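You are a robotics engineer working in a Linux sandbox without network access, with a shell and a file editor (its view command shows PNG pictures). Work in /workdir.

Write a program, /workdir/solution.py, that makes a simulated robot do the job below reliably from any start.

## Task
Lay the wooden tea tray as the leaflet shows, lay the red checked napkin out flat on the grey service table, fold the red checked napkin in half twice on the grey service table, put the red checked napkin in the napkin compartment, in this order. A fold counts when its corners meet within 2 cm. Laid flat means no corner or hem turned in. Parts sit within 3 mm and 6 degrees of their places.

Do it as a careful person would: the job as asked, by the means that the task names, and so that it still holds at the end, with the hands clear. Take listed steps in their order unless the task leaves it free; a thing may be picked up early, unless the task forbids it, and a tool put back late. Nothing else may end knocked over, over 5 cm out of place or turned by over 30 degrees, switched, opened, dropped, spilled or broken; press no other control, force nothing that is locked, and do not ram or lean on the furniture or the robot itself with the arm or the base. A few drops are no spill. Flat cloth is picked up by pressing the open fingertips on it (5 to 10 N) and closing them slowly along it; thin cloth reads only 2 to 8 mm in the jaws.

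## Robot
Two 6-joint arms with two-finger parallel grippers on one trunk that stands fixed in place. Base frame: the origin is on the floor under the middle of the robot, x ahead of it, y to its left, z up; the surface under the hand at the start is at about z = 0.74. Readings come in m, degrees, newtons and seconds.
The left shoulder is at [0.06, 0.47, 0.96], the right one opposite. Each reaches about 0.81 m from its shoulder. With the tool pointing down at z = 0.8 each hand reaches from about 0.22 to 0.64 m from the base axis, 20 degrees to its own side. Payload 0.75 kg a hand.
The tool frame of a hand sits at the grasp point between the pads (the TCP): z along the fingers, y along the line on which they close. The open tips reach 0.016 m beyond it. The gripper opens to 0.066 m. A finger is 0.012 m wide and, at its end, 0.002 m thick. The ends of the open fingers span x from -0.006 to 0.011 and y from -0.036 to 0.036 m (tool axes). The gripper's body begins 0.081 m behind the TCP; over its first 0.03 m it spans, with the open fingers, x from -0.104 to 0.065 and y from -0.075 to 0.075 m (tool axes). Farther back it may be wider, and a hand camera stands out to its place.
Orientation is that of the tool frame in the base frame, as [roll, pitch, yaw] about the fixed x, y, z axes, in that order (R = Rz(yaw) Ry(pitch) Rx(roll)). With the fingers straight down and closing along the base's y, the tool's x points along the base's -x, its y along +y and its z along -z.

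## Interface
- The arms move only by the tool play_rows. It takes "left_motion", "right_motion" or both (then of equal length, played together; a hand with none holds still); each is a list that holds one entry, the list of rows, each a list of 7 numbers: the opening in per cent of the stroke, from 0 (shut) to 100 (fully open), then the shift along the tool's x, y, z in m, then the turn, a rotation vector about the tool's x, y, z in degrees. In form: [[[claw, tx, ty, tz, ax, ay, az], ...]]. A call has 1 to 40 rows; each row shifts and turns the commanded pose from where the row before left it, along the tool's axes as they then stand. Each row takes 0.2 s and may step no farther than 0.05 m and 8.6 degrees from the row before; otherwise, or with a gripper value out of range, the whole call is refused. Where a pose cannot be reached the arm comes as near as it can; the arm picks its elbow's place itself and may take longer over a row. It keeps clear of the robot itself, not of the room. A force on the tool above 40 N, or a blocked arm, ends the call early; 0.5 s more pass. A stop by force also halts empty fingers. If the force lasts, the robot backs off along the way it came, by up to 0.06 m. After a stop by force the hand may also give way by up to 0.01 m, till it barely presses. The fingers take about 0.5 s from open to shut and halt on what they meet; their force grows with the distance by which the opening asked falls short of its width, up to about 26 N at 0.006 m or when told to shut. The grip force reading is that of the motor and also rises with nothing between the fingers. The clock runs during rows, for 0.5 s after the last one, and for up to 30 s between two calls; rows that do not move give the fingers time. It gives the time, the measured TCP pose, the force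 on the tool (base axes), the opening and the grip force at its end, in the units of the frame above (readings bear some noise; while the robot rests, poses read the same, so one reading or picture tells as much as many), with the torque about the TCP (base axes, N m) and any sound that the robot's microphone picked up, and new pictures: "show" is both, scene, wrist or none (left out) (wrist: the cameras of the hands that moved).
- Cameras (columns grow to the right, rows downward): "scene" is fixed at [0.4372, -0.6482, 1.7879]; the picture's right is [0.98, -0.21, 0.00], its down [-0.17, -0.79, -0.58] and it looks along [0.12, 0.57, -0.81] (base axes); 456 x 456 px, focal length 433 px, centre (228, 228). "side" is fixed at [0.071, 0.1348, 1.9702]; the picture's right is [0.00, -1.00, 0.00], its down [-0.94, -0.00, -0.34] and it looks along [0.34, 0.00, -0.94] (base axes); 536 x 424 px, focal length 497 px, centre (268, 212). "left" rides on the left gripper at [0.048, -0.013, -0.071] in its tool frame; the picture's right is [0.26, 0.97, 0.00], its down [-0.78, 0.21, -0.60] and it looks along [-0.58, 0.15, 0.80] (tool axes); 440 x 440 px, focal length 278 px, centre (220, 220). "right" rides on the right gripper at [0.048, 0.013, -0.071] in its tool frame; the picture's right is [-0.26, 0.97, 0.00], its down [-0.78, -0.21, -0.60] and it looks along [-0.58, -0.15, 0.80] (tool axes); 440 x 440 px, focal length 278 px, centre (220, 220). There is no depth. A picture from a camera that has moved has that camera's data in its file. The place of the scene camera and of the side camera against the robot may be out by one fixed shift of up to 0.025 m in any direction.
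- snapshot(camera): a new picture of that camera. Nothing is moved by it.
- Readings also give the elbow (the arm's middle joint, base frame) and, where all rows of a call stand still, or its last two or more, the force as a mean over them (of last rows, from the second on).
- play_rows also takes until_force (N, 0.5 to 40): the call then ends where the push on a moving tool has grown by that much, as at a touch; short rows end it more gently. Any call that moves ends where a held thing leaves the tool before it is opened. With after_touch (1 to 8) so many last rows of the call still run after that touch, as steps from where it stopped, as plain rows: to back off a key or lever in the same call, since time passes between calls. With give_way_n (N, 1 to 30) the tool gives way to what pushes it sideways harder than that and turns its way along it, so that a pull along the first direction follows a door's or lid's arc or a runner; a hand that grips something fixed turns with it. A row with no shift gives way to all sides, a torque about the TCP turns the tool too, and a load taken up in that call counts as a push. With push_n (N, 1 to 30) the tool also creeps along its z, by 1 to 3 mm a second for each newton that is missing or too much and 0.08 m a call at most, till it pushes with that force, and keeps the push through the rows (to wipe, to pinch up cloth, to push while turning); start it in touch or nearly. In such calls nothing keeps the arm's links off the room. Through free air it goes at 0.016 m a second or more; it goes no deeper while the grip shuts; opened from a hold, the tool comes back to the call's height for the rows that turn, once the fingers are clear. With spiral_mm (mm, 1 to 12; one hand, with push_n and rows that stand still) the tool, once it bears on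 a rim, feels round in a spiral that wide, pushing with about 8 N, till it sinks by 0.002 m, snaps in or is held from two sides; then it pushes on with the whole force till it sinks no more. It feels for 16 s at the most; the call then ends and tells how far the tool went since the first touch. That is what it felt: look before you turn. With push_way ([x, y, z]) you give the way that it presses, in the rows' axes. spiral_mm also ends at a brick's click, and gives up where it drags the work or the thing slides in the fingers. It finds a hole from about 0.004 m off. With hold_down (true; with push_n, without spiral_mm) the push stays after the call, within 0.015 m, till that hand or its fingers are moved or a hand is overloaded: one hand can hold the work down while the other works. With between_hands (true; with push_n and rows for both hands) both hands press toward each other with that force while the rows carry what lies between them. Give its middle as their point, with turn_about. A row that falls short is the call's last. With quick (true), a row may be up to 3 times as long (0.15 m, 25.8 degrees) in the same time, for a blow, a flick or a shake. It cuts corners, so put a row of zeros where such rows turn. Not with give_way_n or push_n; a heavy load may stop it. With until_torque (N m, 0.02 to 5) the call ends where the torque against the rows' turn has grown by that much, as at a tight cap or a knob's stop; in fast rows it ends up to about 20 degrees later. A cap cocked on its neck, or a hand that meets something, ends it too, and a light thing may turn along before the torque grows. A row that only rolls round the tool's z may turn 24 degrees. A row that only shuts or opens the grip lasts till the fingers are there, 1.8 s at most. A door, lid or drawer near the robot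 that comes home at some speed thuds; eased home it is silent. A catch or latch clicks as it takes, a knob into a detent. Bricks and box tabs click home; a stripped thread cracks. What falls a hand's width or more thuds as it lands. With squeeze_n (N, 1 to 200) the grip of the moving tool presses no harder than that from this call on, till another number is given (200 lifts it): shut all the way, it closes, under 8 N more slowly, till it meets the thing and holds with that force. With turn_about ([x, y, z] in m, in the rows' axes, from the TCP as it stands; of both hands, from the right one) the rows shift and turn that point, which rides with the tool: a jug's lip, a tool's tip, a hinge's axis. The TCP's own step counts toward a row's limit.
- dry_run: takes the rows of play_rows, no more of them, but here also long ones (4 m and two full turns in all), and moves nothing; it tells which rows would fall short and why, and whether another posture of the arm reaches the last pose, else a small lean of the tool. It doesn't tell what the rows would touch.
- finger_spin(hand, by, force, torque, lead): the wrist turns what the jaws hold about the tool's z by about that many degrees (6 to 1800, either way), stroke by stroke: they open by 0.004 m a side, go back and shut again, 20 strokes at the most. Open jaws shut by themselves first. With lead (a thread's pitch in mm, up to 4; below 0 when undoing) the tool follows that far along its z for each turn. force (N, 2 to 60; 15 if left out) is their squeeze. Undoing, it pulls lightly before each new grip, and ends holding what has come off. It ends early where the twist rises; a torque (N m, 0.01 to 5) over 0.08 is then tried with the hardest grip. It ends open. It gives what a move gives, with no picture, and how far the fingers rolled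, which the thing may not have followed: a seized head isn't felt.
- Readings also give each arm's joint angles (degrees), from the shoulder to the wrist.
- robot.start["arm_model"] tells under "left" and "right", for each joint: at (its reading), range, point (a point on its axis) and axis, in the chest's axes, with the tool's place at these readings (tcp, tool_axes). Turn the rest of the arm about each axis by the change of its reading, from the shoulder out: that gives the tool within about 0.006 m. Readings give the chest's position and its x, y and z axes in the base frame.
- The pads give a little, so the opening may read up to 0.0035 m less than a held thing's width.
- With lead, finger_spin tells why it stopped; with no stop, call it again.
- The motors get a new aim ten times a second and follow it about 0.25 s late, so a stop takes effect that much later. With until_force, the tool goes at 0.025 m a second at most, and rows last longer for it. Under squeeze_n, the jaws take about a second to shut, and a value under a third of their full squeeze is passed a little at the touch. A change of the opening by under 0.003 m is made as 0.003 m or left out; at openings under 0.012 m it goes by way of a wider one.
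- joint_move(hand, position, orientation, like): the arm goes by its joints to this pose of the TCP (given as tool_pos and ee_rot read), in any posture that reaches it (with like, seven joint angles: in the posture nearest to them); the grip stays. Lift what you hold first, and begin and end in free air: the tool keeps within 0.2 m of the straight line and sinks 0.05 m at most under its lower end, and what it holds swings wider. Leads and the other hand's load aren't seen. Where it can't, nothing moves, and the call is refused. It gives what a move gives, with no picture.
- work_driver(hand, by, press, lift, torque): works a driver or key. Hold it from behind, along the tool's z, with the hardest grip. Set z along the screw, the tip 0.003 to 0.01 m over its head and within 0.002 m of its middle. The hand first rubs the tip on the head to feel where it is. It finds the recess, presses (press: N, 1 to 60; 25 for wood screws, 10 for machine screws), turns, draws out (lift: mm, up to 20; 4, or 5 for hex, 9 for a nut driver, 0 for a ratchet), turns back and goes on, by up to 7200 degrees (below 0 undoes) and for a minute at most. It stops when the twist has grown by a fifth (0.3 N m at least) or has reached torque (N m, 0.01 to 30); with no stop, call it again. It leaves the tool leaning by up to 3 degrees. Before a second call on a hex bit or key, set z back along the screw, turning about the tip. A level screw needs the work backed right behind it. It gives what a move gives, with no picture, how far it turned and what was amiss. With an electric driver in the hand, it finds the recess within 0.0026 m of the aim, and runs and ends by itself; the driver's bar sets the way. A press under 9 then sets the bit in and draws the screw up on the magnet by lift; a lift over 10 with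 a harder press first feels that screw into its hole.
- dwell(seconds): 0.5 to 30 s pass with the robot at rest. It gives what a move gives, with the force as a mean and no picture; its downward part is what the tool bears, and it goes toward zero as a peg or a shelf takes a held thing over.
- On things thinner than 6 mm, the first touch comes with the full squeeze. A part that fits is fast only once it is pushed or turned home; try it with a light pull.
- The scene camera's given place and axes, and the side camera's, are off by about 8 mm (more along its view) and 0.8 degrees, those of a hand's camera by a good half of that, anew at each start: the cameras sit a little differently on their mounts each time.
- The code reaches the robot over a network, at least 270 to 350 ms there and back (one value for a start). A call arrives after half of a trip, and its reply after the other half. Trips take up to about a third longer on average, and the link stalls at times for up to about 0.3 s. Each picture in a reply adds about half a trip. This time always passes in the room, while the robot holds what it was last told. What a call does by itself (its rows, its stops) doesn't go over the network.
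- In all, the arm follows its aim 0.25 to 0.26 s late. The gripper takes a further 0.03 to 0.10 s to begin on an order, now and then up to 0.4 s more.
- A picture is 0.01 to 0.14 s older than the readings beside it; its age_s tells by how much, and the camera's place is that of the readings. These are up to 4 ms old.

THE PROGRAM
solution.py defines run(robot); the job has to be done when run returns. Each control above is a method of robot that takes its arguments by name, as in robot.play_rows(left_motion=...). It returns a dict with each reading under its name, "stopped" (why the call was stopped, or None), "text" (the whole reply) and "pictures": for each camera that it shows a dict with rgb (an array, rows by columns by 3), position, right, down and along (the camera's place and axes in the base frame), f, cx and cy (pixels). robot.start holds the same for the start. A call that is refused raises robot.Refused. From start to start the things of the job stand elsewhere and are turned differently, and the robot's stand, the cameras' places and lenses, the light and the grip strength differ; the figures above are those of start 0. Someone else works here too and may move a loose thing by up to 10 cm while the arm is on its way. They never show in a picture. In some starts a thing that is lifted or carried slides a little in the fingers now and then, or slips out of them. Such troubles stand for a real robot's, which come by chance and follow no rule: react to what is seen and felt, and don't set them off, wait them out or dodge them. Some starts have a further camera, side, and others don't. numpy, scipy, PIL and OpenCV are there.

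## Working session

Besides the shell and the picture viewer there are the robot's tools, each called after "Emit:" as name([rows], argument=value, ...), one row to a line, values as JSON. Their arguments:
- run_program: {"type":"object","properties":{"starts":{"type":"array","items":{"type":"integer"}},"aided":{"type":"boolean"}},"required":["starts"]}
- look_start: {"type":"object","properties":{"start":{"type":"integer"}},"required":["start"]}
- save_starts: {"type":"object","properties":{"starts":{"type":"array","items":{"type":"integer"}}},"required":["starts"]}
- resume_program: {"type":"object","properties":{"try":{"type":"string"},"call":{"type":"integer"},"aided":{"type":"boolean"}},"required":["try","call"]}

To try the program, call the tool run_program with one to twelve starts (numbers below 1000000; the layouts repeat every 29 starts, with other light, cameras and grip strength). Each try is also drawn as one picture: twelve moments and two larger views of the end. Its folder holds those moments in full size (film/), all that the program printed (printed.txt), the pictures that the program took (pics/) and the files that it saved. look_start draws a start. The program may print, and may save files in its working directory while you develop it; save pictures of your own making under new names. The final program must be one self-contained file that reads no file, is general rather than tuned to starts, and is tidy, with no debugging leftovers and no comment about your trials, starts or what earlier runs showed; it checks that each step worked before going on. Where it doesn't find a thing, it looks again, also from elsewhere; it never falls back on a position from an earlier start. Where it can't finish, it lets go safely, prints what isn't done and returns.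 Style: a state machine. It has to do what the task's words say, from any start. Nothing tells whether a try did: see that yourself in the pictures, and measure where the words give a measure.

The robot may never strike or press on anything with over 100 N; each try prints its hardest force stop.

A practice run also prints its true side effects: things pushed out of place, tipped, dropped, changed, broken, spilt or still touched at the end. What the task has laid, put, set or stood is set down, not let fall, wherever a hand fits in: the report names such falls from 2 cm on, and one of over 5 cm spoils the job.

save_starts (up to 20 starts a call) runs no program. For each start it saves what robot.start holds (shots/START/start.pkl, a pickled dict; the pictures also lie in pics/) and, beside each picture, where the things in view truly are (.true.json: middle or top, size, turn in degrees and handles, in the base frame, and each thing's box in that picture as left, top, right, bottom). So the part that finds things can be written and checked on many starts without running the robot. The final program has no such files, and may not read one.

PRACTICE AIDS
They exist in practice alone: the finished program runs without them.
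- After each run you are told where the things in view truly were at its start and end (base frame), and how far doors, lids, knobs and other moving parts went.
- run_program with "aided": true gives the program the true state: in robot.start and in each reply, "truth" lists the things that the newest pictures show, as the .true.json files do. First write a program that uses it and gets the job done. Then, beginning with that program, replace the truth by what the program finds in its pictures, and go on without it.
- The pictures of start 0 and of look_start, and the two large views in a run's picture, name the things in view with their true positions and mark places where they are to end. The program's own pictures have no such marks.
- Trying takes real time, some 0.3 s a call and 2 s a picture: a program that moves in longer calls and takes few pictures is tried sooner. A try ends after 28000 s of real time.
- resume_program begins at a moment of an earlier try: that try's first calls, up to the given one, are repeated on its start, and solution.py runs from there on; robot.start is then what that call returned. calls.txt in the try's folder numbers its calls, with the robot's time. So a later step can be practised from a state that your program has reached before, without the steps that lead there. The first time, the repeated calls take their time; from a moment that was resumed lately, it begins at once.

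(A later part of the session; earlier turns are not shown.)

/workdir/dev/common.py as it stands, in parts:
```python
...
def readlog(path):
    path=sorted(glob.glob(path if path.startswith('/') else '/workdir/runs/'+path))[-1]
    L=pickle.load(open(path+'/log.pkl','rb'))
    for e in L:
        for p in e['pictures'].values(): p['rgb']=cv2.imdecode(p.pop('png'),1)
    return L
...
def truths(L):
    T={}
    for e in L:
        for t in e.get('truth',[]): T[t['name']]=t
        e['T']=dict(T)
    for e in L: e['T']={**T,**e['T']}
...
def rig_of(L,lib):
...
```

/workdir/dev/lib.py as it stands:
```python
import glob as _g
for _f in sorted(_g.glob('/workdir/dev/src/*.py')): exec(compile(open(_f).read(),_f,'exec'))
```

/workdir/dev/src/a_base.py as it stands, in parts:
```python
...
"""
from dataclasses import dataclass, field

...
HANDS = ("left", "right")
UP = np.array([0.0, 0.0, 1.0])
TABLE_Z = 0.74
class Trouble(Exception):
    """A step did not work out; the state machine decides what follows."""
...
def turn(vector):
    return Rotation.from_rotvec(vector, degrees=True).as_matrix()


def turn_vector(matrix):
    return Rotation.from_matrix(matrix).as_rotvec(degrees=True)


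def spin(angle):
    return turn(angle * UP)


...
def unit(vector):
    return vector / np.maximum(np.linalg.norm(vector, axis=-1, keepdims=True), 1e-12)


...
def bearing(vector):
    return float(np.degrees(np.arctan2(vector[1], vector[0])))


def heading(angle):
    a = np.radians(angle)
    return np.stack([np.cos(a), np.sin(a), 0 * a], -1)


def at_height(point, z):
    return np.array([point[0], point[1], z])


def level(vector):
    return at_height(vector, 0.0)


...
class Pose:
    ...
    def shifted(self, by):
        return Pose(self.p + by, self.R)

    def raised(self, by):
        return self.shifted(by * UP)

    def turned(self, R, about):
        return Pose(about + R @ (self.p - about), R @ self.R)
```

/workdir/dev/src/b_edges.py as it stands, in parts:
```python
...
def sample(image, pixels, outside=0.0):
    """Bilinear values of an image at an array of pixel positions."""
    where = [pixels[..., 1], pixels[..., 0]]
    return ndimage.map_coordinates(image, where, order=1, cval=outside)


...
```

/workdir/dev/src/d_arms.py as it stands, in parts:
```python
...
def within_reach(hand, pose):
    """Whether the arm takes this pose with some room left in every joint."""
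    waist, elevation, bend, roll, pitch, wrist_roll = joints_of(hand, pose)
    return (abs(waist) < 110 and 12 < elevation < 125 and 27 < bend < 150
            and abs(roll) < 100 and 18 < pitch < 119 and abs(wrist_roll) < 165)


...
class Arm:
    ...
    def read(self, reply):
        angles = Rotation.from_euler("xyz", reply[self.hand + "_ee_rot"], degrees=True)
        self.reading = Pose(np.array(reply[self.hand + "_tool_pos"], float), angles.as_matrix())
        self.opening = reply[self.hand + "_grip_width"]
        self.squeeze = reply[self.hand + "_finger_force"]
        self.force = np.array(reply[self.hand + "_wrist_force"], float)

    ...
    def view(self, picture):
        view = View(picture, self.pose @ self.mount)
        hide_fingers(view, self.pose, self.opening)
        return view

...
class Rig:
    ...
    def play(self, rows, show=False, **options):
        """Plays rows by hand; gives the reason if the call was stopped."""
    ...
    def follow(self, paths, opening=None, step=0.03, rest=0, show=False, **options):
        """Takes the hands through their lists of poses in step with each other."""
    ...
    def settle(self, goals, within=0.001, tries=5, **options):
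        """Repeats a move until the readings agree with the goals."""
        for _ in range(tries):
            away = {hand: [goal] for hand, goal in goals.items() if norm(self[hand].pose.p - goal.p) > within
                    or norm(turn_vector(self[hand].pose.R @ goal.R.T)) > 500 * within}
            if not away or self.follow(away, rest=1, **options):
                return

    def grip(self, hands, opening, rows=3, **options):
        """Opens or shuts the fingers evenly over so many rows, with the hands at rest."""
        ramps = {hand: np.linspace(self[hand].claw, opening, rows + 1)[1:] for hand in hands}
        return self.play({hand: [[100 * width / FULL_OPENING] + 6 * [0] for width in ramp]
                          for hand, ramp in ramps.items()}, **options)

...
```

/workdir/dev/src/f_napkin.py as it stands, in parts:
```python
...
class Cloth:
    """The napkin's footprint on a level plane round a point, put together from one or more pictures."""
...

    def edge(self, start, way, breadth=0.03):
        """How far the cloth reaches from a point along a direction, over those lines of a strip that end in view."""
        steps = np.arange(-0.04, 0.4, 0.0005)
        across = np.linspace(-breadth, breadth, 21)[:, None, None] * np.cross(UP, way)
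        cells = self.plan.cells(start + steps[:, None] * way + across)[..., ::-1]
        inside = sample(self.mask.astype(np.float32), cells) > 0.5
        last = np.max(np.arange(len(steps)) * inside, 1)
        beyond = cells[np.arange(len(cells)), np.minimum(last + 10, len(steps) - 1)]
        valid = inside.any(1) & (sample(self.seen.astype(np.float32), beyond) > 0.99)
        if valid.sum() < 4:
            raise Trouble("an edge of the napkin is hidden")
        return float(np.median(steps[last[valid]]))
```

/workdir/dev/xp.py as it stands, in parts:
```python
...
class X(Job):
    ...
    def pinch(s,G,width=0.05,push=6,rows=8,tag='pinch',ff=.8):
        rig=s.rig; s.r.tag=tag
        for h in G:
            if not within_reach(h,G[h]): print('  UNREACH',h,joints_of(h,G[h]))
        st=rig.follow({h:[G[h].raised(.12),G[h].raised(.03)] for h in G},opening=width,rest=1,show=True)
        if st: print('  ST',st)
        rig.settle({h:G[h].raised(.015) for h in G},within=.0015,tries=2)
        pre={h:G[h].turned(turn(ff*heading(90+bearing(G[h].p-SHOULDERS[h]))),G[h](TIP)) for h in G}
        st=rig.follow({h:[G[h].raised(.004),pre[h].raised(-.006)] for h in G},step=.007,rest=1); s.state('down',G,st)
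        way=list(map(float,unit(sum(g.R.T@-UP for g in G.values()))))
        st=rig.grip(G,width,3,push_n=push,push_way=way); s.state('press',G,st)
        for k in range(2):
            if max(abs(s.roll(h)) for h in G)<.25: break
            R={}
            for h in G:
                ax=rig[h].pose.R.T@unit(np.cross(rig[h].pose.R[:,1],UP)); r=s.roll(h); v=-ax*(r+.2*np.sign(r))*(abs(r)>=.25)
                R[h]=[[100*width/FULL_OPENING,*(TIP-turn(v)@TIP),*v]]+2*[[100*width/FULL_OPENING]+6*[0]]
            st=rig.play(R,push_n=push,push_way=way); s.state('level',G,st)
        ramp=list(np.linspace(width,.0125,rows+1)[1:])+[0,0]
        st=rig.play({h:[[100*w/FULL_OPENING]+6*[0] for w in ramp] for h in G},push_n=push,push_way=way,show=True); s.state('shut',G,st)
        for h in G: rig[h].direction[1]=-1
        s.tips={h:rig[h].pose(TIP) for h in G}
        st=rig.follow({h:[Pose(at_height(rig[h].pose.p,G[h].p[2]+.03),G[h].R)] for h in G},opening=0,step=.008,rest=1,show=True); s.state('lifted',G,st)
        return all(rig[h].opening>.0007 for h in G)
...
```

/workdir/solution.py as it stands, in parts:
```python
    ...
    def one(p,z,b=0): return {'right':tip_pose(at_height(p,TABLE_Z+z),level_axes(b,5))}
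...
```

View /workdir/view/a.png

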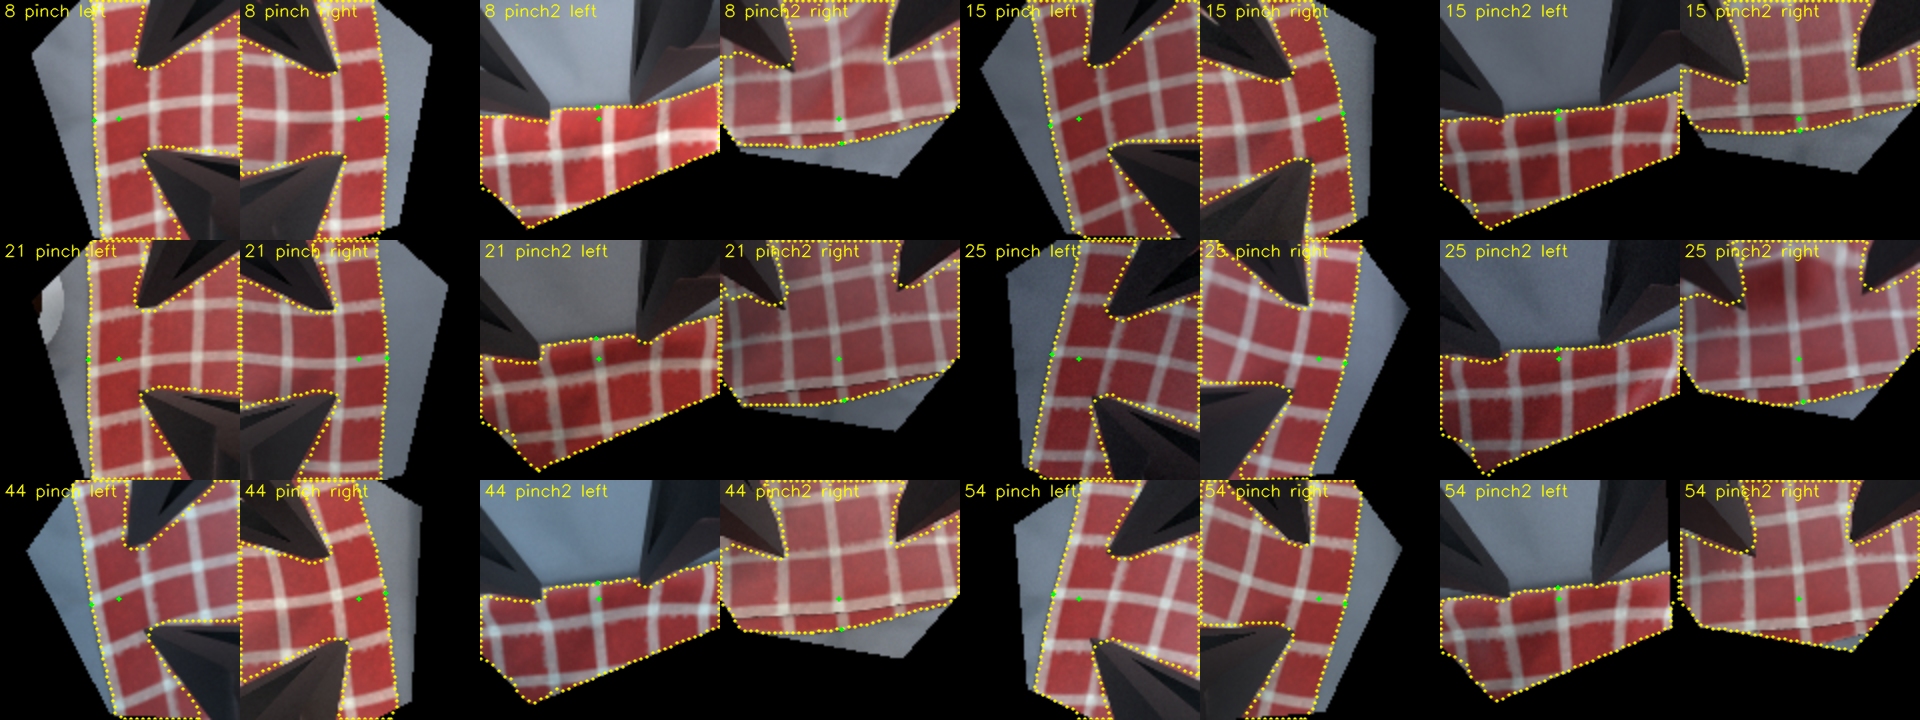

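```bash
cd /workdir/dev; python3 - <<'E'
from common import *
from lib import *
for s in (8,15,44,54):
  L=readlog(f'011_start{s}'); truths(L); rig=rig_of(L,globals())
  for tag in('pinch','pinch2'):
    es=[e for e in L if e['tag']==tag]; ref=None
    for e in es[:-1]:
        for h in HANDS: rig[h].read(e)
        P={h:rig[h].pose for h in HANDS}; ref=ref or P
        out=f"{s} {tag} {'push' if 'push_n' in e['kw'] else '    '} "
        for h in HANDS:
            r=unit(level(ref[h].p-SHOULDERS[h])); t=np.cross(UP,r); d=(P[h](TIP)-ref[h](TIP))*1000; v=turn_vector(P[h].R@ref[h].R.T)
            out+='| rad %5.1f tan %5.1f z %5.1f pitch %5.1f roll %4.1f F%3.0f '%(d@r,d@t,(P[h](TIP)[2]-.74)*1000,v@t,np.degrees(P[h].R[2,1]),rig[h].force[2])
        if e['pictures'] and e.get('truth'): out+=str(np.round(np.array(e['T']['red checked napkin']['own_corners']).mean(0)[:2]*1000))
        print(out)
E
```

```text
8 pinch      | rad   0.0 tan   0.0 z  34.0 pitch   0.0 roll  0.2 F  2 | rad   0.0 tan   0.0 z  31.3 pitch   0.0 roll -0.1 F  1 [428.  83.]
8 pinch      | rad  -1.2 tan  -0.8 z  14.8 pitch   0.1 roll  0.1 F  1 | rad  -1.1 tan  -2.6 z  14.7 pitch   0.1 roll  0.0 F  2 
8 pinch      | rad   5.5 tan  -1.5 z   4.8 pitch  -0.3 roll  0.4 F 21 | rad   5.4 tan  -2.3 z   4.0 pitch  -0.2 roll -0.2 F 10 
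8 pinch push | rad   4.1 tan  -1.9 z   4.9 pitch   0.2 roll  0.0 F  6 | rad   5.1 tan  -2.1 z   4.1 pitch  -0.1 roll -0.1 F  9 
8 pinch push | rad   5.1 tan  -1.7 z   4.9 pitch   0.1 roll  0.1 F  8 | rad   4.6 tan  -0.3 z   4.4 pitch   0.4 roll  0.1 F  7 [430.  83.]
8 pinch2      | rad   0.0 tan   0.0 z  34.8 pitch   0.0 roll -0.3 F  1 | rad   0.0 tan   0.0 z  32.5 pitch   0.0 roll  0.0 F  1 [300.  82.]
8 pinch2      | rad  -2.5 tan  -0.2 z  13.2 pitch   0.8 roll  0.3 F  1 | rad  -1.6 tan  -4.0 z  13.6 pitch   0.2 roll -0.2 F  0 
8 pinch2      | rad  -0.8 tan  -0.2 z  15.0 pitch   0.3 roll -0.2 F -2 | rad  -1.1 tan  -1.9 z  14.8 pitch   0.4 roll -0.0 F -0 
8 pinch2      | rad   3.2 tan   1.6 z   5.5 pitch   0.4 roll -0.1 F 13 | rad   5.2 tan  -2.1 z   7.9 pitch  -0.7 roll  0.4 F 10 
8 pinch2 push | rad   3.3 tan   1.6 z   5.5 pitch   0.6 roll  0.1 F  8 | rad   5.3 tan  -2.1 z   8.0 pitch  -0.7 roll  0.4 F  8 
8 pinch2 push | rad   3.2 tan   1.5 z   5.5 pitch   0.6 roll  0.1 F  8 | rad   4.4 tan  -2.0 z   8.0 pitch  -0.0 roll -0.1 F  7 
8 pinch2 push | rad   3.8 tan   2.3 z   5.4 pitch   0.5 roll  0.0 F  8 | rad   7.0 tan  -0.7 z   8.0 pitch  -0.2 roll -0.0 F  7 [303.  87.]
15 pinch      | rad   0.0 tan   0.0 z  33.0 pitch   0.0 roll  0.0 F  1 | rad   0.0 tan   0.0 z  31.2 pitch   0.0 roll  0.1 F  2 [461.  72.]
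15 pinch      | rad   0.3 tan   1.0 z  14.8 pitch   0.1 roll -0.1 F  1 | rad  -1.3 tan   2.1 z  12.3 pitch  -0.2 roll  0.2 F  1 
15 pinch      | rad   0.2 tan   1.0 z  14.4 pitch   0.1 roll -0.1 F  1 | rad   2.5 tan   3.2 z  19.0 pitch  -0.6 roll -0.4 F -2 
15 pinch      | rad   4.1 tan   2.1 z  -0.3 pitch  -0.0 roll  0.0 F 11 | rad   4.1 tan   3.1 z   3.3 pitch  -0.5 roll -0.1 F 11 
15 pinch push | rad   4.2 tan   2.1 z  -0.2 pitch  -0.0 roll  0.0 F  8 | rad   4.0 tan   3.1 z   3.3 pitch  -0.5 roll -0.0 F  8 
15 pinch push | rad   6.0 tan   2.7 z  -0.2 pitch  -0.1 roll  0.1 F  7 | rad   4.3 tan   2.2 z   3.5 pitch  -0.4 roll  0.1 F  7 [465.  71.]
15 pinch2      | rad   0.0 tan   0.0 z  33.2 pitch   0.0 roll -0.4 F  1 | rad   0.0 tan   0.0 z  29.0 pitch   0.0 roll -0.3 F  1 [304.  85.]
15 pinch2      | rad  -4.2 tan  -0.2 z  16.3 pitch   0.6 roll  0.1 F  2 | rad   1.3 tan  -4.0 z  17.4 pitch  -0.8 roll  0.5 F  2 
15 pinch2      | rad  -4.4 tan  -0.2 z  15.9 pitch   0.7 roll  0.1 F  1 | rad  -2.6 tan  -3.7 z  12.8 pitch  -0.0 roll -0.2 F  0 
15 pinch2      | rad  -3.1 tan  -0.4 z   0.9 pitch   0.8 roll  0.2 F  7 | rad   6.0 tan  -1.1 z   7.8 pitch  -0.8 roll  0.3 F 10 
15 pinch2 push | rad  -2.9 tan  -0.4 z   0.9 pitch   0.8 roll  0.2 F  8 | rad   6.0 tan  -1.1 z   7.8 pitch  -0.8 roll  0.3 F 10 
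15 pinch2 push | rad  -2.7 tan  -0.5 z   0.9 pitch   0.7 roll  0.1 F  7 | rad   5.6 tan  -1.1 z   7.9 pitch  -0.6 roll  0.1 F  6 
15 pinch2 push | rad  -1.7 tan  -0.8 z   1.1 pitch   0.6 roll  0.0 F  6 | rad   7.1 tan  -1.0 z   7.9 pitch  -0.6 roll -0.1 F 10 [311.  88.]
44 pinch      | rad   0.0 tan   0.0 z  32.0 pitch   0.0 roll -0.2 F  2 | rad   0.0 tan   0.0 z  34.8 pitch   0.0 roll -0.1 F  2 [461.  72.]
44 pinch      | rad   0.3 tan   1.7 z  15.5 pitch  -0.1 roll  0.0 F  2 | rad  -1.1 tan  -0.8 z  13.6 pitch   0.3 roll  0.3 F  1 
44 pinch      | rad  -1.2 tan   3.9 z  13.4 pitch  -0.3 roll  0.1 F -2 | rad  -0.9 tan  -1.7 z  11.4 pitch   0.2 roll  0.1 F -3 
44 pinch      | rad   3.3 tan   2.6 z   2.1 pitch  -0.5 roll  0.3 F 12 | rad   5.1 tan  -1.5 z   3.6 pitch  -0.3 roll -0.3 F  6 
44 pinch push | rad   3.3 tan   2.6 z   2.2 pitch  -0.5 roll  0.3 F  8 | rad   5.8 tan  -1.5 z   3.7 pitch  -0.3 roll -0.3 F  8 
44 pinch push | rad   3.4 tan   2.6 z   2.4 pitch   0.1 roll -0.3 F  7 | rad   6.0 tan  -1.5 z   3.5 pitch  -0.1 roll  0.1 F  7 
44 pinch push | rad   4.6 tan   2.7 z   2.4 pitch  -0.2 roll  0.0 F  6 | rad   6.1 tan  -1.5 z   3.5 pitch  -0.1 roll  0.1 F  6 
44 pinch push | rad   6.9 tan   3.7 z   2.5 pitch  -0.8 roll  0.5 F  8 | rad   8.2 tan  -1.5 z   3.4 pitch  -0.1 roll -0.0 F  8 [468.  73.]
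44 pinch2      | rad   0.0 tan   0.0 z  33.7 pitch   0.0 roll -0.4 F  1 | rad   0.0 tan   0.0 z  31.8 pitch   0.0 roll -0.2 F  1 [301.  85.]
44 pinch2      | rad  -4.1 tan   1.5 z  13.4 pitch   1.2 roll  0.3 F  1 | rad  -1.5 tan  -0.1 z  13.4 pitch  -0.2 roll  0.0 F  2 
44 pinch2      | rad  -2.5 tan   2.6 z  13.9 pitch   0.4 roll -0.2 F -2 | rad  -1.6 tan   1.7 z  15.3 pitch  -0.2 roll  0.1 F -2 
44 pinch2      | rad   0.0 tan   2.9 z   2.2 pitch   0.7 roll  0.1 F  8 | rad   4.4 tan   1.4 z   8.3 pitch  -0.6 roll  0.2 F 12 
44 pinch2 push | rad   0.7 tan   2.8 z   2.2 pitch   0.6 roll  0.0 F  8 | rad   4.5 tan   1.4 z   8.4 pitch  -0.5 roll  0.1 F  9 
44 pinch2 push | rad   2.6 tan   1.2 z   2.2 pitch   0.5 roll -0.2 F  7 | rad   3.8 tan   0.8 z   8.5 pitch  -0.6 roll  0.4 F  8 [298.  90.]
54 pinch      | rad   0.0 tan   0.0 z  30.3 pitch   0.0 roll  0.3 F  2 | rad   0.0 tan   0.0 z  34.4 pitch   0.0 roll -0.0 F  2 [464.  92.]
54 pinch      | rad  -0.9 tan  -1.5 z  15.8 pitch   0.1 roll  0.0 F  2 | rad   0.2 tan  -1.3 z  13.6 pitch   0.6 roll -0.1 F  1 
54 pinch      | rad  -1.4 tan  -1.6 z  15.1 pitch   0.2 roll -0.1 F  1 | rad   1.9 tan  -0.2 z  15.0 pitch  -0.0 roll -0.1 F -2 
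54 pinch      | rad   4.4 tan   0.1 z   2.5 pitch   0.2 roll  0.2 F 13 | rad   1.9 tan  -1.2 z   1.7 pitch   0.4 roll  0.1 F  7 
54 pinch push | rad   4.2 tan  -0.0 z   2.7 pitch   0.3 roll  0.1 F  9 | rad   2.1 tan  -1.4 z   1.7 pitch   0.3 roll  0.0 F  8 
54 pinch push | rad   5.0 tan  -0.3 z   2.6 pitch   0.3 roll  0.1 F  7 | rad   4.0 tan  -2.6 z   1.6 pitch   0.2 roll -0.1 F  7 [469.  92.]
54 pinch2      | rad   0.0 tan   0.0 z  33.8 pitch   0.0 roll -0.3 F  2 | rad   0.0 tan   0.0 z  32.0 pitch   0.0 roll -0.0 F  1 [301.  90.]
54 pinch2      | rad  -1.0 tan   1.0 z  17.1 pitch  -0.0 roll -0.3 F  1 | rad  -1.1 tan  -3.0 z  15.7 pitch  -0.2 roll  0.0 F  2 
54 pinch2      | rad  -2.6 tan   2.4 z  14.6 pitch   0.3 roll  0.3 F  0 | rad  -2.2 tan  -2.8 z  14.9 pitch   0.1 roll -0.2 F  1 
54 pinch2      | rad  -0.7 tan   0.7 z   2.5 pitch   0.5 roll  0.2 F 11 | rad   3.3 tan  -0.8 z   4.2 pitch  -0.2 roll  0.0 F  9 
54 pinch2 push | rad  -1.0 tan   0.6 z   2.8 pitch   0.6 roll  0.3 F  8 | rad   3.3 tan  -0.8 z   4.2 pitch  -0.1 roll -0.0 F  8 
54 pinch2 push | rad  -0.8 tan   0.7 z   2.8 pitch   0.6 roll  0.0 F  8 | rad   3.3 tan  -0.7 z   4.2 pitch  -0.2 roll  0.0 F  7 
54 pinch2 push | rad  -0.6 tan   0.7 z   2.9 pitch   0.5 roll  0.0 F  4 | rad   4.0 tan  -1.0 z   4.4 pitch  -0.1 roll -0.1 F  3 [303.  97.]
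```

```bash
cd /workdir/dev; python3 - <<'E'
s=open('src/f_napkin.py').read()
a=s.index('    def edge(')
s=s[:a]+'''    def edge(self, start, way, breadth=0.025):
        """How far the cloth reaches from a point along a direction, and how wide a red strip runs along it there.

        The strip is the lower of two layers, showing beyond the pale hem of the upper one.
        """
        steps = np.arange(-0.08, 0.4, 0.0005)
        across = np.linspace(-breadth, breadth, 21)[:, None, None] * np.cross(UP, way)
        cells = self.plan.cells(start + steps[:, None] * way + across)[..., ::-1]
        inside = sample(self.mask.astype(np.float32), cells) > 0.5
        lines, last = np.arange(len(cells)), np.max(np.arange(len(steps)) * inside, 1)
        beyond = cells[lines, np.minimum(last + 10, len(steps) - 1)]
        lines = lines[(last > 50) & (sample(self.seen.astype(np.float32), beyond) > 0.99)]
        if len(lines) < 4:
            raise Trouble("an edge of the napkin is hidden")
        inward = np.median(sample(self.red, cells[lines[:, None], last[lines, None] - np.arange(6, 50)]), 0)
        hem = inward < 0.6 * np.maximum.accumulate(np.maximum(inward, 1.5))
        return float(np.median(steps[last[lines]])), 0.0005 * (6 + np.argmax(np.r_[hem, True]))
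'''
open('src/f_napkin.py','w').write(s)
E
cat > src/g_folding.py <<'E'


# ---------------------------------------------------------------- handling the napkin

def facing(forward, lean):
    """Tool axes with the camera behind, the fingers leaning forward, and the jaws closing across that."""
    return spin(forward) @ turn([0, -lean, 0]) @ DOWN


def toe(axes):
    """The point between the finger ends that meets the table first, in the tool frame."""
    return TIP - [0.005 * np.clip(axes[2, 0] / 0.1, -1, 1), 0, 0]


def standing_on(point, axes):
    return Pose(point - axes @ toe(axes), axes)


@dataclass
class Span:
    """Both hands on one line over the table, the left one ahead along its bearing, the jaws closing across it."""
    centre: np.ndarray
    bearing: float
    length: float
    leans: tuple
    cameras_inward: tuple = (False, False)

    def outward(self, hand):
        return heading(self.bearing) * (1 if hand == "left" else -1)

    def pose(self, hand, height=0.0):
        """A hand's pose at its end of the line, rolled about the line no more than its reach demands."""
        index, outward = HANDS.index(hand), self.outward(hand)
        lean, point = self.leans[index], at_height(self.centre + self.length / 2 * outward, TABLE_Z + height)
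        upright = standing_on(point, facing(bearing(outward), -lean) if self.cameras_inward[index]
                              else facing(bearing(-outward), lean))
        for roll in sorted(range(-55, 56), key=abs):
            pose = upright.turned(turn(roll * outward), point)
            if within_reach(hand, pose):
                return pose
        return upright

    def poses(self, height=0.0):
        return {hand: self.pose(hand, height) for hand in HANDS}


def press_down(rig, goals, opening, push):
    """Sets the open fingertips on the cloth, both of a hand equally; gives the options that keep them pressed."""
    rig.settle({hand: goal.raised(0.014) for hand, goal in goals.items()}, within=0.0015, tries=2)
    paths = {}
    for hand, goal in goals.items():
        outward = unit(level(goal.p - SHOULDERS[hand]))
        braced = goal.turned(turn(0.8 * np.cross(UP, outward)), goal(TIP))
        paths[hand] = [goal.raised(0.006), braced.shifted(-0.003 * outward - 0.004 * UP)]
    rig.follow(paths, step=0.005, rest=1)
    pressed = {"push_n": push, "push_way": unit(sum(-goal.R[2] for goal in goals.values())).tolist()}
    rig.grip(goals, opening, 3, **pressed)
    for _ in range(2):
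        errors = {hand: turn_vector(goals[hand].R @ rig[hand].pose.R.T) @ unit(np.cross(goals[hand].R[:, 1], UP))
                  for hand in goals}
        if max(map(abs, errors.values())) < 0.25:
            break
        rows, claw = {}, 100 * opening / FULL_OPENING
        for hand, error in errors.items():
            axes = rig[hand].pose.R
            roll = axes.T @ unit(np.cross(axes[:, 1], UP)) * (error + 0.2 * np.sign(error)) * (abs(error) >= 0.25)
            rows[hand] = [[claw, *(TIP - turn(roll) @ TIP), *roll]] + 2 * [[claw] + 6 * [0]]
        rig.play(rows, **pressed)
    return pressed


def gather(rig, hands, pressed, pinned=None):
    """Shuts the pressed fingers slowly; with `pinned`, the finger on that side stays where it is."""
    rows = {}
    for hand in hands:
        widths = np.r_[np.linspace(rig[hand].claw, 0.0125, 9), 0.004, 0.004]
        toward = np.zeros(3) if pinned is None else rig[hand].pose.R.T @ pinned
        rows[hand] = [[100 * after / FULL_OPENING * (after > 0.01), *toward * (before - after) / 2, 0, 0, 0]
                      for before, after in zip(widths, widths[1:])]
        rig[hand].direction[1] = -1
    rig.play(rows, **pressed)


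def lay_down(rig, span, way, travel):
    """Draws the hanging napkin along the table until the hands arrive at the span, and lets go of it."""
    stations = [replace(span, centre=span.centre - share * travel * way).poses(height)
                for share, height in ((1, 0.152), (0.67, 0.125), (0.42, 0.085), (0.17, 0.035), (0, 0.012))]
    rig.follow({hand: [stations[0][hand]] for hand in HANDS}, step=0.02, rest=2)
    rig.follow({hand: [station[hand] for station in stations[1:]] for hand in HANDS}, step=0.02, rest=1)
    held = {hand: rig[hand].opening for hand in HANDS}
    rig.grip(HANDS, 0.022, 1)
    rig.follow({hand: [stations[-1][hand].shifted(ahead * way + up * UP)
                       for ahead, up in ((0.012, 0.006), (0.03, 0.025), (0.02, 0.13))] for hand in HANDS}, step=0.012)
    return held
E
sed -i 's/from dataclasses import dataclass, field/from dataclasses import dataclass, field, replace/' src/a_base.py
python3 - <<'E'
from common import *
from lib import *
for s in (8,9,15,17,21,25,37,38,44,46):
    L=readlog(f'011_start{s}'); truths(L); rig=rig_of(L,globals())
    es=[e for e in L if e['tag']=='pinch2' and 'right' in e['pictures']]
    for h in HANDS: rig[h].read(es[0])
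    tips={h:at_height(rig[h].pose(TIP),.741) for h in HANDS}; h='right'
    c=Cloth([rig[h].view(es[0]['pictures'][h])],tips[h],.1); u=unit(tips[h]-tips['left'])
    C=np.array(es[0]['T']['red checked napkin']['own_corners'])
    try: print(s,np.round(np.array(c.edge(tips[h],u))*1000,1),'overshoot',np.round((C[[0,1]]-C[[3,2]])@u*1000))
    except Trouble as e: print(s,e)
E
```

```text
8 [18.5  9. ] overshoot [11.  3.]
9 [10.5 12. ] overshoot [13.  3.]
15 [ 8.5 11.5] overshoot [12.  4.]
17 [25.5 11. ] overshoot [13.  3.]
21 [31.5 10. ] overshoot [12.  4.]
25 [32.5 12. ] overshoot [25. -2.]
37 [16.  13.5] overshoot [26. -1.]
38 [21.  11.5] overshoot [11.  0.]
44 [23.  11.5] overshoot [7. 2.]
46 [30. 13.] overshoot [6. 1.]
```

```bash
cd /workdir/dev; ls -la . src; wc -l src/*.py xp.py; cat src/a_base.py src/d_arms.py
```

```text
.:
total 92
drwxr-xr-x 4 agent agent 4096 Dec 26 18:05 .
drwxr-xr-x 8 agent agent 4096 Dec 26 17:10 ..
drwxr-xr-x 2 agent agent 4096 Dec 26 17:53 __pycache__
-rw-r--r-- 1 agent agent 5161 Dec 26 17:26 common.py
-rw-r--r-- 1 agent agent 1344 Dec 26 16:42 err2.py
-rw-r--r-- 1 agent agent  766 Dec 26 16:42 err_model.py
-rw-r--r-- 1 agent agent 3605 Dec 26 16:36 fingers_ba.py
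-rw-r--r-- 1 agent agent  224 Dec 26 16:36 g.npy
-rw-r--r-- 1 agent agent 1709 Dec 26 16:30 harness.py
-rw-r--r-- 1 agent agent  858 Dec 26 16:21 kin0.py
-rw-r--r-- 1 agent agent  111 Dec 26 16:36 lib.py
-rw-r--r-- 1 agent agent 2047 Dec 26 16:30 mock.py
-rw-r--r-- 1 agent agent 3384 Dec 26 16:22 probe_base.py
-rw-r--r-- 1 agent agent 1282 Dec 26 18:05 resid.py
-rw-r--r-- 1 agent agent 1036 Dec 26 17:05 show.py
-rw-r--r-- 1 agent agent 1327 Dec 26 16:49 slack.py
drwxr-xr-x 2 agent agent 4096 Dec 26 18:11 src
-rw-r--r-- 1 agent agent 1525 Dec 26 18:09 t_cloth.py
-rw-r--r-- 1 agent agent 2201 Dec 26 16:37 tray_ba.py
-rw-r--r-- 1 agent agent 6816 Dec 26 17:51 xp.py
-rw-r--r-- 1 agent agent 1165 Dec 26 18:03 zoom.py

src:
total 64
drwxr-xr-x 2 agent agent 4096 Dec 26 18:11 .
drwxr-xr-x 4 agent agent 4096 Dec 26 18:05 ..
-rw-r--r-- 1 agent agent 2215 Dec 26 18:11 a_base.py
-rw-r--r-- 1 agent agent 6716 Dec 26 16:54 b_edges.py
-rw-r--r-- 1 agent agent 2532 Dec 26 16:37 c_fingers.py
-rw-r--r-- 1 agent agent 8517 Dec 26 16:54 d_arms.py
-rw-r--r-- 1 agent agent 4797 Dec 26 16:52 e_tray.py
-rw-r--r-- 1 agent agent 5080 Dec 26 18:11 f_napkin.py
-rw-r--r-- 1 agent agent 4445 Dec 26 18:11 g_folding.py
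-rw-r--r-- 1 agent agent 2131 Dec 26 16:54 y_job.py
   92 src/a_base.py
  145 src/b_edges.py
   46 src/c_fingers.py
  175 src/d_arms.py
   98 src/e_tray.py
   92 src/f_napkin.py
   94 src/g_folding.py
   42 src/y_job.py
   99 xp.py
  883 total
"""Lays the tea tray, folds the napkin twice and puts it in its compartment.

Lengths are in metres and angles in degrees, in the robot's base frame unless said otherwise.
"""
from dataclasses import dataclass, field, replace

import cv2
import numpy as np
from scipy import ndimage
from scipy.optimize import least_squares
from scipy.spatial.transform import Rotation

HANDS = ("left", "right")
UP = np.array([0.0, 0.0, 1.0])
TABLE_Z = 0.74


class Trouble(Exception):
    """A step did not work out; the state machine decides what follows."""


# ---------------------------------------------------------------- geometry

def turn(vector):
    return Rotation.from_rotvec(vector, degrees=True).as_matrix()


def turn_vector(matrix):
    return Rotation.from_matrix(matrix).as_rotvec(degrees=True)


def spin(angle):
    return turn(angle * UP)


def norm(vector):
    return float(np.linalg.norm(vector))


def unit(vector):
    return vector / np.maximum(np.linalg.norm(vector, axis=-1, keepdims=True), 1e-12)


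def wrap(angle, period=360.0):
    return (angle + period / 2) % period - period / 2


def bearing(vector):
    return float(np.degrees(np.arctan2(vector[1], vector[0])))


def heading(angle):
    a = np.radians(angle)
    return np.stack([np.cos(a), np.sin(a), 0 * a], -1)


def at_height(point, z):
    return np.array([point[0], point[1], z])


def level(vector):
    return at_height(vector, 0.0)


def tilt_between(a, b):
    """The shortest turn that takes direction a to direction b, as a rotation vector."""
    axis = np.cross(a, b)
    return unit(axis) * np.degrees(np.arctan2(norm(axis), a @ b))


@dataclass
class Pose:
    p: np.ndarray
    R: np.ndarray = field(default_factory=lambda: np.eye(3))

    def __matmul__(self, other):
        return Pose(self.p + self.R @ other.p, self.R @ other.R)

    def __call__(self, points):
        return self.p + np.asarray(points) @ self.R.T

    def inverse(self):
        return Pose(-self.R.T @ self.p, self.R.T)

    def shifted(self, by):
        return Pose(self.p + by, self.R)

    def raised(self, by):
        return self.shifted(by * UP)

    def turned(self, R, about):
        return Pose(about + R @ (self.p - about), R @ self.R)


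# ---------------------------------------------------------------- the arms

UPPER_ARM, FOREARM, HAND_LENGTH = 0.3059, 0.3, 0.2
SHOULDERS = {"left": np.array([0.06, 0.47, 0.96]), "right": np.array([0.06, -0.47, 0.96])}
DOWN = np.diag([-1.0, 1.0, -1.0])
TOOL_IN_WRIST = np.array([[0.0, 0.0, 1.0], [0.0, 1.0, 0.0], [-1.0, 0.0, 0.0]])


def joints_of(hand, pose):
    """Waist, upper arm elevation, elbow bend, forearm roll, wrist pitch and wrist roll for a tool pose."""
    wrist = pose.p - HAND_LENGTH * pose.R[:, 2] - SHOULDERS[hand]
    span = min(norm(wrist), UPPER_ARM + FOREARM - 1e-4)
    elevation = np.degrees(np.arcsin(unit(wrist)[2])
                           + np.arccos((UPPER_ARM ** 2 + span ** 2 - FOREARM ** 2) / (2 * UPPER_ARM * span)))
    bend = np.degrees(np.arccos((span ** 2 - UPPER_ARM ** 2 - FOREARM ** 2) / (2 * UPPER_ARM * FOREARM)))
    forearm = spin(bearing(wrist)) @ turn([0, bend - elevation, 0])
    wrist_angles = Rotation.from_matrix(forearm.T @ pose.R @ TOOL_IN_WRIST.T).as_euler("XYX", degrees=True)
    return np.r_[bearing(wrist), elevation, bend, wrist_angles]


def pose_of(hand, joints):
    waist, elevation, bend = joints[:3]
    upper = spin(waist) @ turn([0, -elevation, 0])
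    forearm = upper @ turn([0, bend, 0])
    R = forearm @ Rotation.from_euler("XYX", joints[3:], degrees=True).as_matrix() @ TOOL_IN_WRIST
    return Pose(SHOULDERS[hand] + UPPER_ARM * upper[:, 0] + FOREARM * forearm[:, 0] + HAND_LENGTH * R[:, 2], R)


def within_reach(hand, pose):
    """Whether the arm takes this pose with some room left in every joint."""
    waist, elevation, bend, roll, pitch, wrist_roll = joints_of(hand, pose)
    return (abs(waist) < 110 and 12 < elevation < 125 and 27 < bend < 150
            and abs(roll) < 100 and 18 < pitch < 119 and abs(wrist_roll) < 165)


def joint_lag(joints, direction):
    """How far the command has to lead the joints against sag and friction, by the way each last moved."""
    lever = np.cos(np.radians(joints[1]))
    friction = np.array([0.1, 0.39 + 0.55 * lever, 0.34, 0.15, 0.17, 0.1])
    return np.array([0, lever, 0, 0, 0, 0]) + friction * direction


def hand_axes(hand, point, lean=0.0, roll=0.0):
    """Fingers down, leaning away from the shoulder towards a point, rolled about their own axis."""
    return spin(bearing(point - SHOULDERS[hand])) @ turn([0, -lean, 0]) @ spin(roll) @ DOWN


def between(hand, start, end, share):
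    """A pose on the straight way between two; wide turns go the way round that the wrist allows."""
    point, change = start.p + share * (end.p - start.p), turn_vector(end.R @ start.R.T)
    first, last = joints_of(hand, start), joints_of(hand, end)
    if norm(change) > 60 or abs(last[5] - first[5]) > 120:
        return Pose(point, pose_of(hand, first + share * (last - first)).R)
    return Pose(point, turn(share * change) @ start.R)


def fine_enough(poses, step):
    return all(norm(b.p - a.p) <= step and norm(turn_vector(b.R @ a.R.T)) <= 6 for a, b in zip(poses, poses[1:]))


class Arm:
    """One arm: its latest readings, its calibration and the state of its joints' friction."""

    def __init__(self, hand, start):
        self.hand = hand
        self.offsets, self.shift = np.zeros(6), np.zeros(3)
        self.direction = np.zeros(6)
        self.claw = FULL_OPENING
        self.read(start)
        given = self.reading.inverse() @ View(start["pictures"][hand]).camera
        self.given_mount = self.mount = Pose(given.p, turn(turn_vector(given.R)))

    def read(self, reply):
        angles = Rotation.from_euler("xyz", reply[self.hand + "_ee_rot"], degrees=True)
        self.reading = Pose(np.array(reply[self.hand + "_tool_pos"], float), angles.as_matrix())
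        self.opening = reply[self.hand + "_grip_width"]
        self.squeeze = reply[self.hand + "_finger_force"]
        self.force = np.array(reply[self.hand + "_wrist_force"], float)

    def corrected(self, reading):
        return pose_of(self.hand, joints_of(self.hand, reading) + self.offsets).shifted(self.shift)

    @property
    def pose(self):
        return self.corrected(self.reading)

    def view(self, picture):
        view = View(picture, self.pose @ self.mount)
        hide_fingers(view, self.pose, self.opening)
        return view

    def rows(self, poses, openings):
        """The rows that take the tool through these true poses, and the joints' direction after each."""
        joints, direction = joints_of(self.hand, self.reading), self.direction
        command = pose_of(self.hand, joints + joint_lag(joints, direction))
        rows, directions = [], []
        for pose, opening in zip(poses, openings):
            wanted = joints_of(self.hand, pose.shifted(-self.shift)) - self.offsets
            direction, joints = np.clip(direction + (wanted - joints) / 0.06, -1, 1), wanted
            following = pose_of(self.hand, joints + joint_lag(joints, direction))
            step, command = command.inverse() @ following, following
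            rows.append([100 * opening / FULL_OPENING, *step.p, *turn_vector(step.R)])
            directions.append(direction)
        return np.round(rows, 6), directions


class Rig:
    """The two arms and the calls that move them. Poses are true poses of the tool, by hand."""

    def __init__(self, robot):
        self.robot = robot
        self.arms = {hand: Arm(hand, robot.start) for hand in HANDS}
        self.views = {}

    def __getitem__(self, hand):
        return self.arms[hand]

    def play(self, rows, show=False, **options):
        """Plays rows by hand; gives the reason if the call was stopped."""
        motions = {hand + "_motion": [np.asarray(rows[hand], float).tolist()] for hand in rows}
        reply = self.robot.play_rows(**motions, show="wrist" if show else "none", **options)
        for arm in self.arms.values():
            arm.read(reply)
        for hand in rows:
            self[hand].claw = rows[hand][-1][0] / 100 * FULL_OPENING
        self.views = {hand: self[hand].view(picture) for hand, picture in reply["pictures"].items()}
        return reply["stopped"]

    def follow(self, paths, opening=None, step=0.03, rest=0, show=False, **options):
        """Takes the hands through their lists of poses in step with each other."""
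        poses = {hand: [self[hand].pose] for hand in paths}
        for leg in zip(*paths.values()):
            count = 1
            while True:
                legs = {hand: [between(hand, poses[hand][-1], end, share) for share in np.linspace(0, 1, count + 1)]
                        for hand, end in zip(paths, leg)}
                if count > 120 or all(fine_enough(part, step) for part in legs.values()):
                    break
                count += 1 + count // 4
            for hand in paths:
                poses[hand] += legs[hand][1:]
        rows, directions = {}, {}
        for hand in paths:
            arm, route = self[hand], poses[hand][1:] + rest * poses[hand][-1:]
            rows[hand], directions[hand] = arm.rows(route, [arm.claw if opening is None else opening] * len(route))
        total = len(route)
        for part in np.array_split(np.arange(total), -(-total // 40)):
            stopped = self.play({hand: rows[hand][part] for hand in paths}, show and part[-1] == total - 1, **options)
            for hand in paths:
                self[hand].direction = directions[hand][part[-1]]
            if stopped:
                return stopped
        return None

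    def go(self, hand, *poses, **options):
        return self.follow({hand: poses}, **options)

    def settle(self, goals, within=0.001, tries=5, **options):
        """Repeats a move until the readings agree with the goals."""
        for _ in range(tries):
            away = {hand: [goal] for hand, goal in goals.items() if norm(self[hand].pose.p - goal.p) > within
                    or norm(turn_vector(self[hand].pose.R @ goal.R.T)) > 500 * within}
            if not away or self.follow(away, rest=1, **options):
                return

    def grip(self, hands, opening, rows=3, **options):
        """Opens or shuts the fingers evenly over so many rows, with the hands at rest."""
        ramps = {hand: np.linspace(self[hand].claw, opening, rows + 1)[1:] for hand in hands}
        return self.play({hand: [[100 * width / FULL_OPENING] + 6 * [0] for width in ramp]
                          for hand, ramp in ramps.items()}, **options)

    def look(self, hand):
        return self[hand].view(self.robot.snapshot(camera=hand)["pictures"][hand])
```

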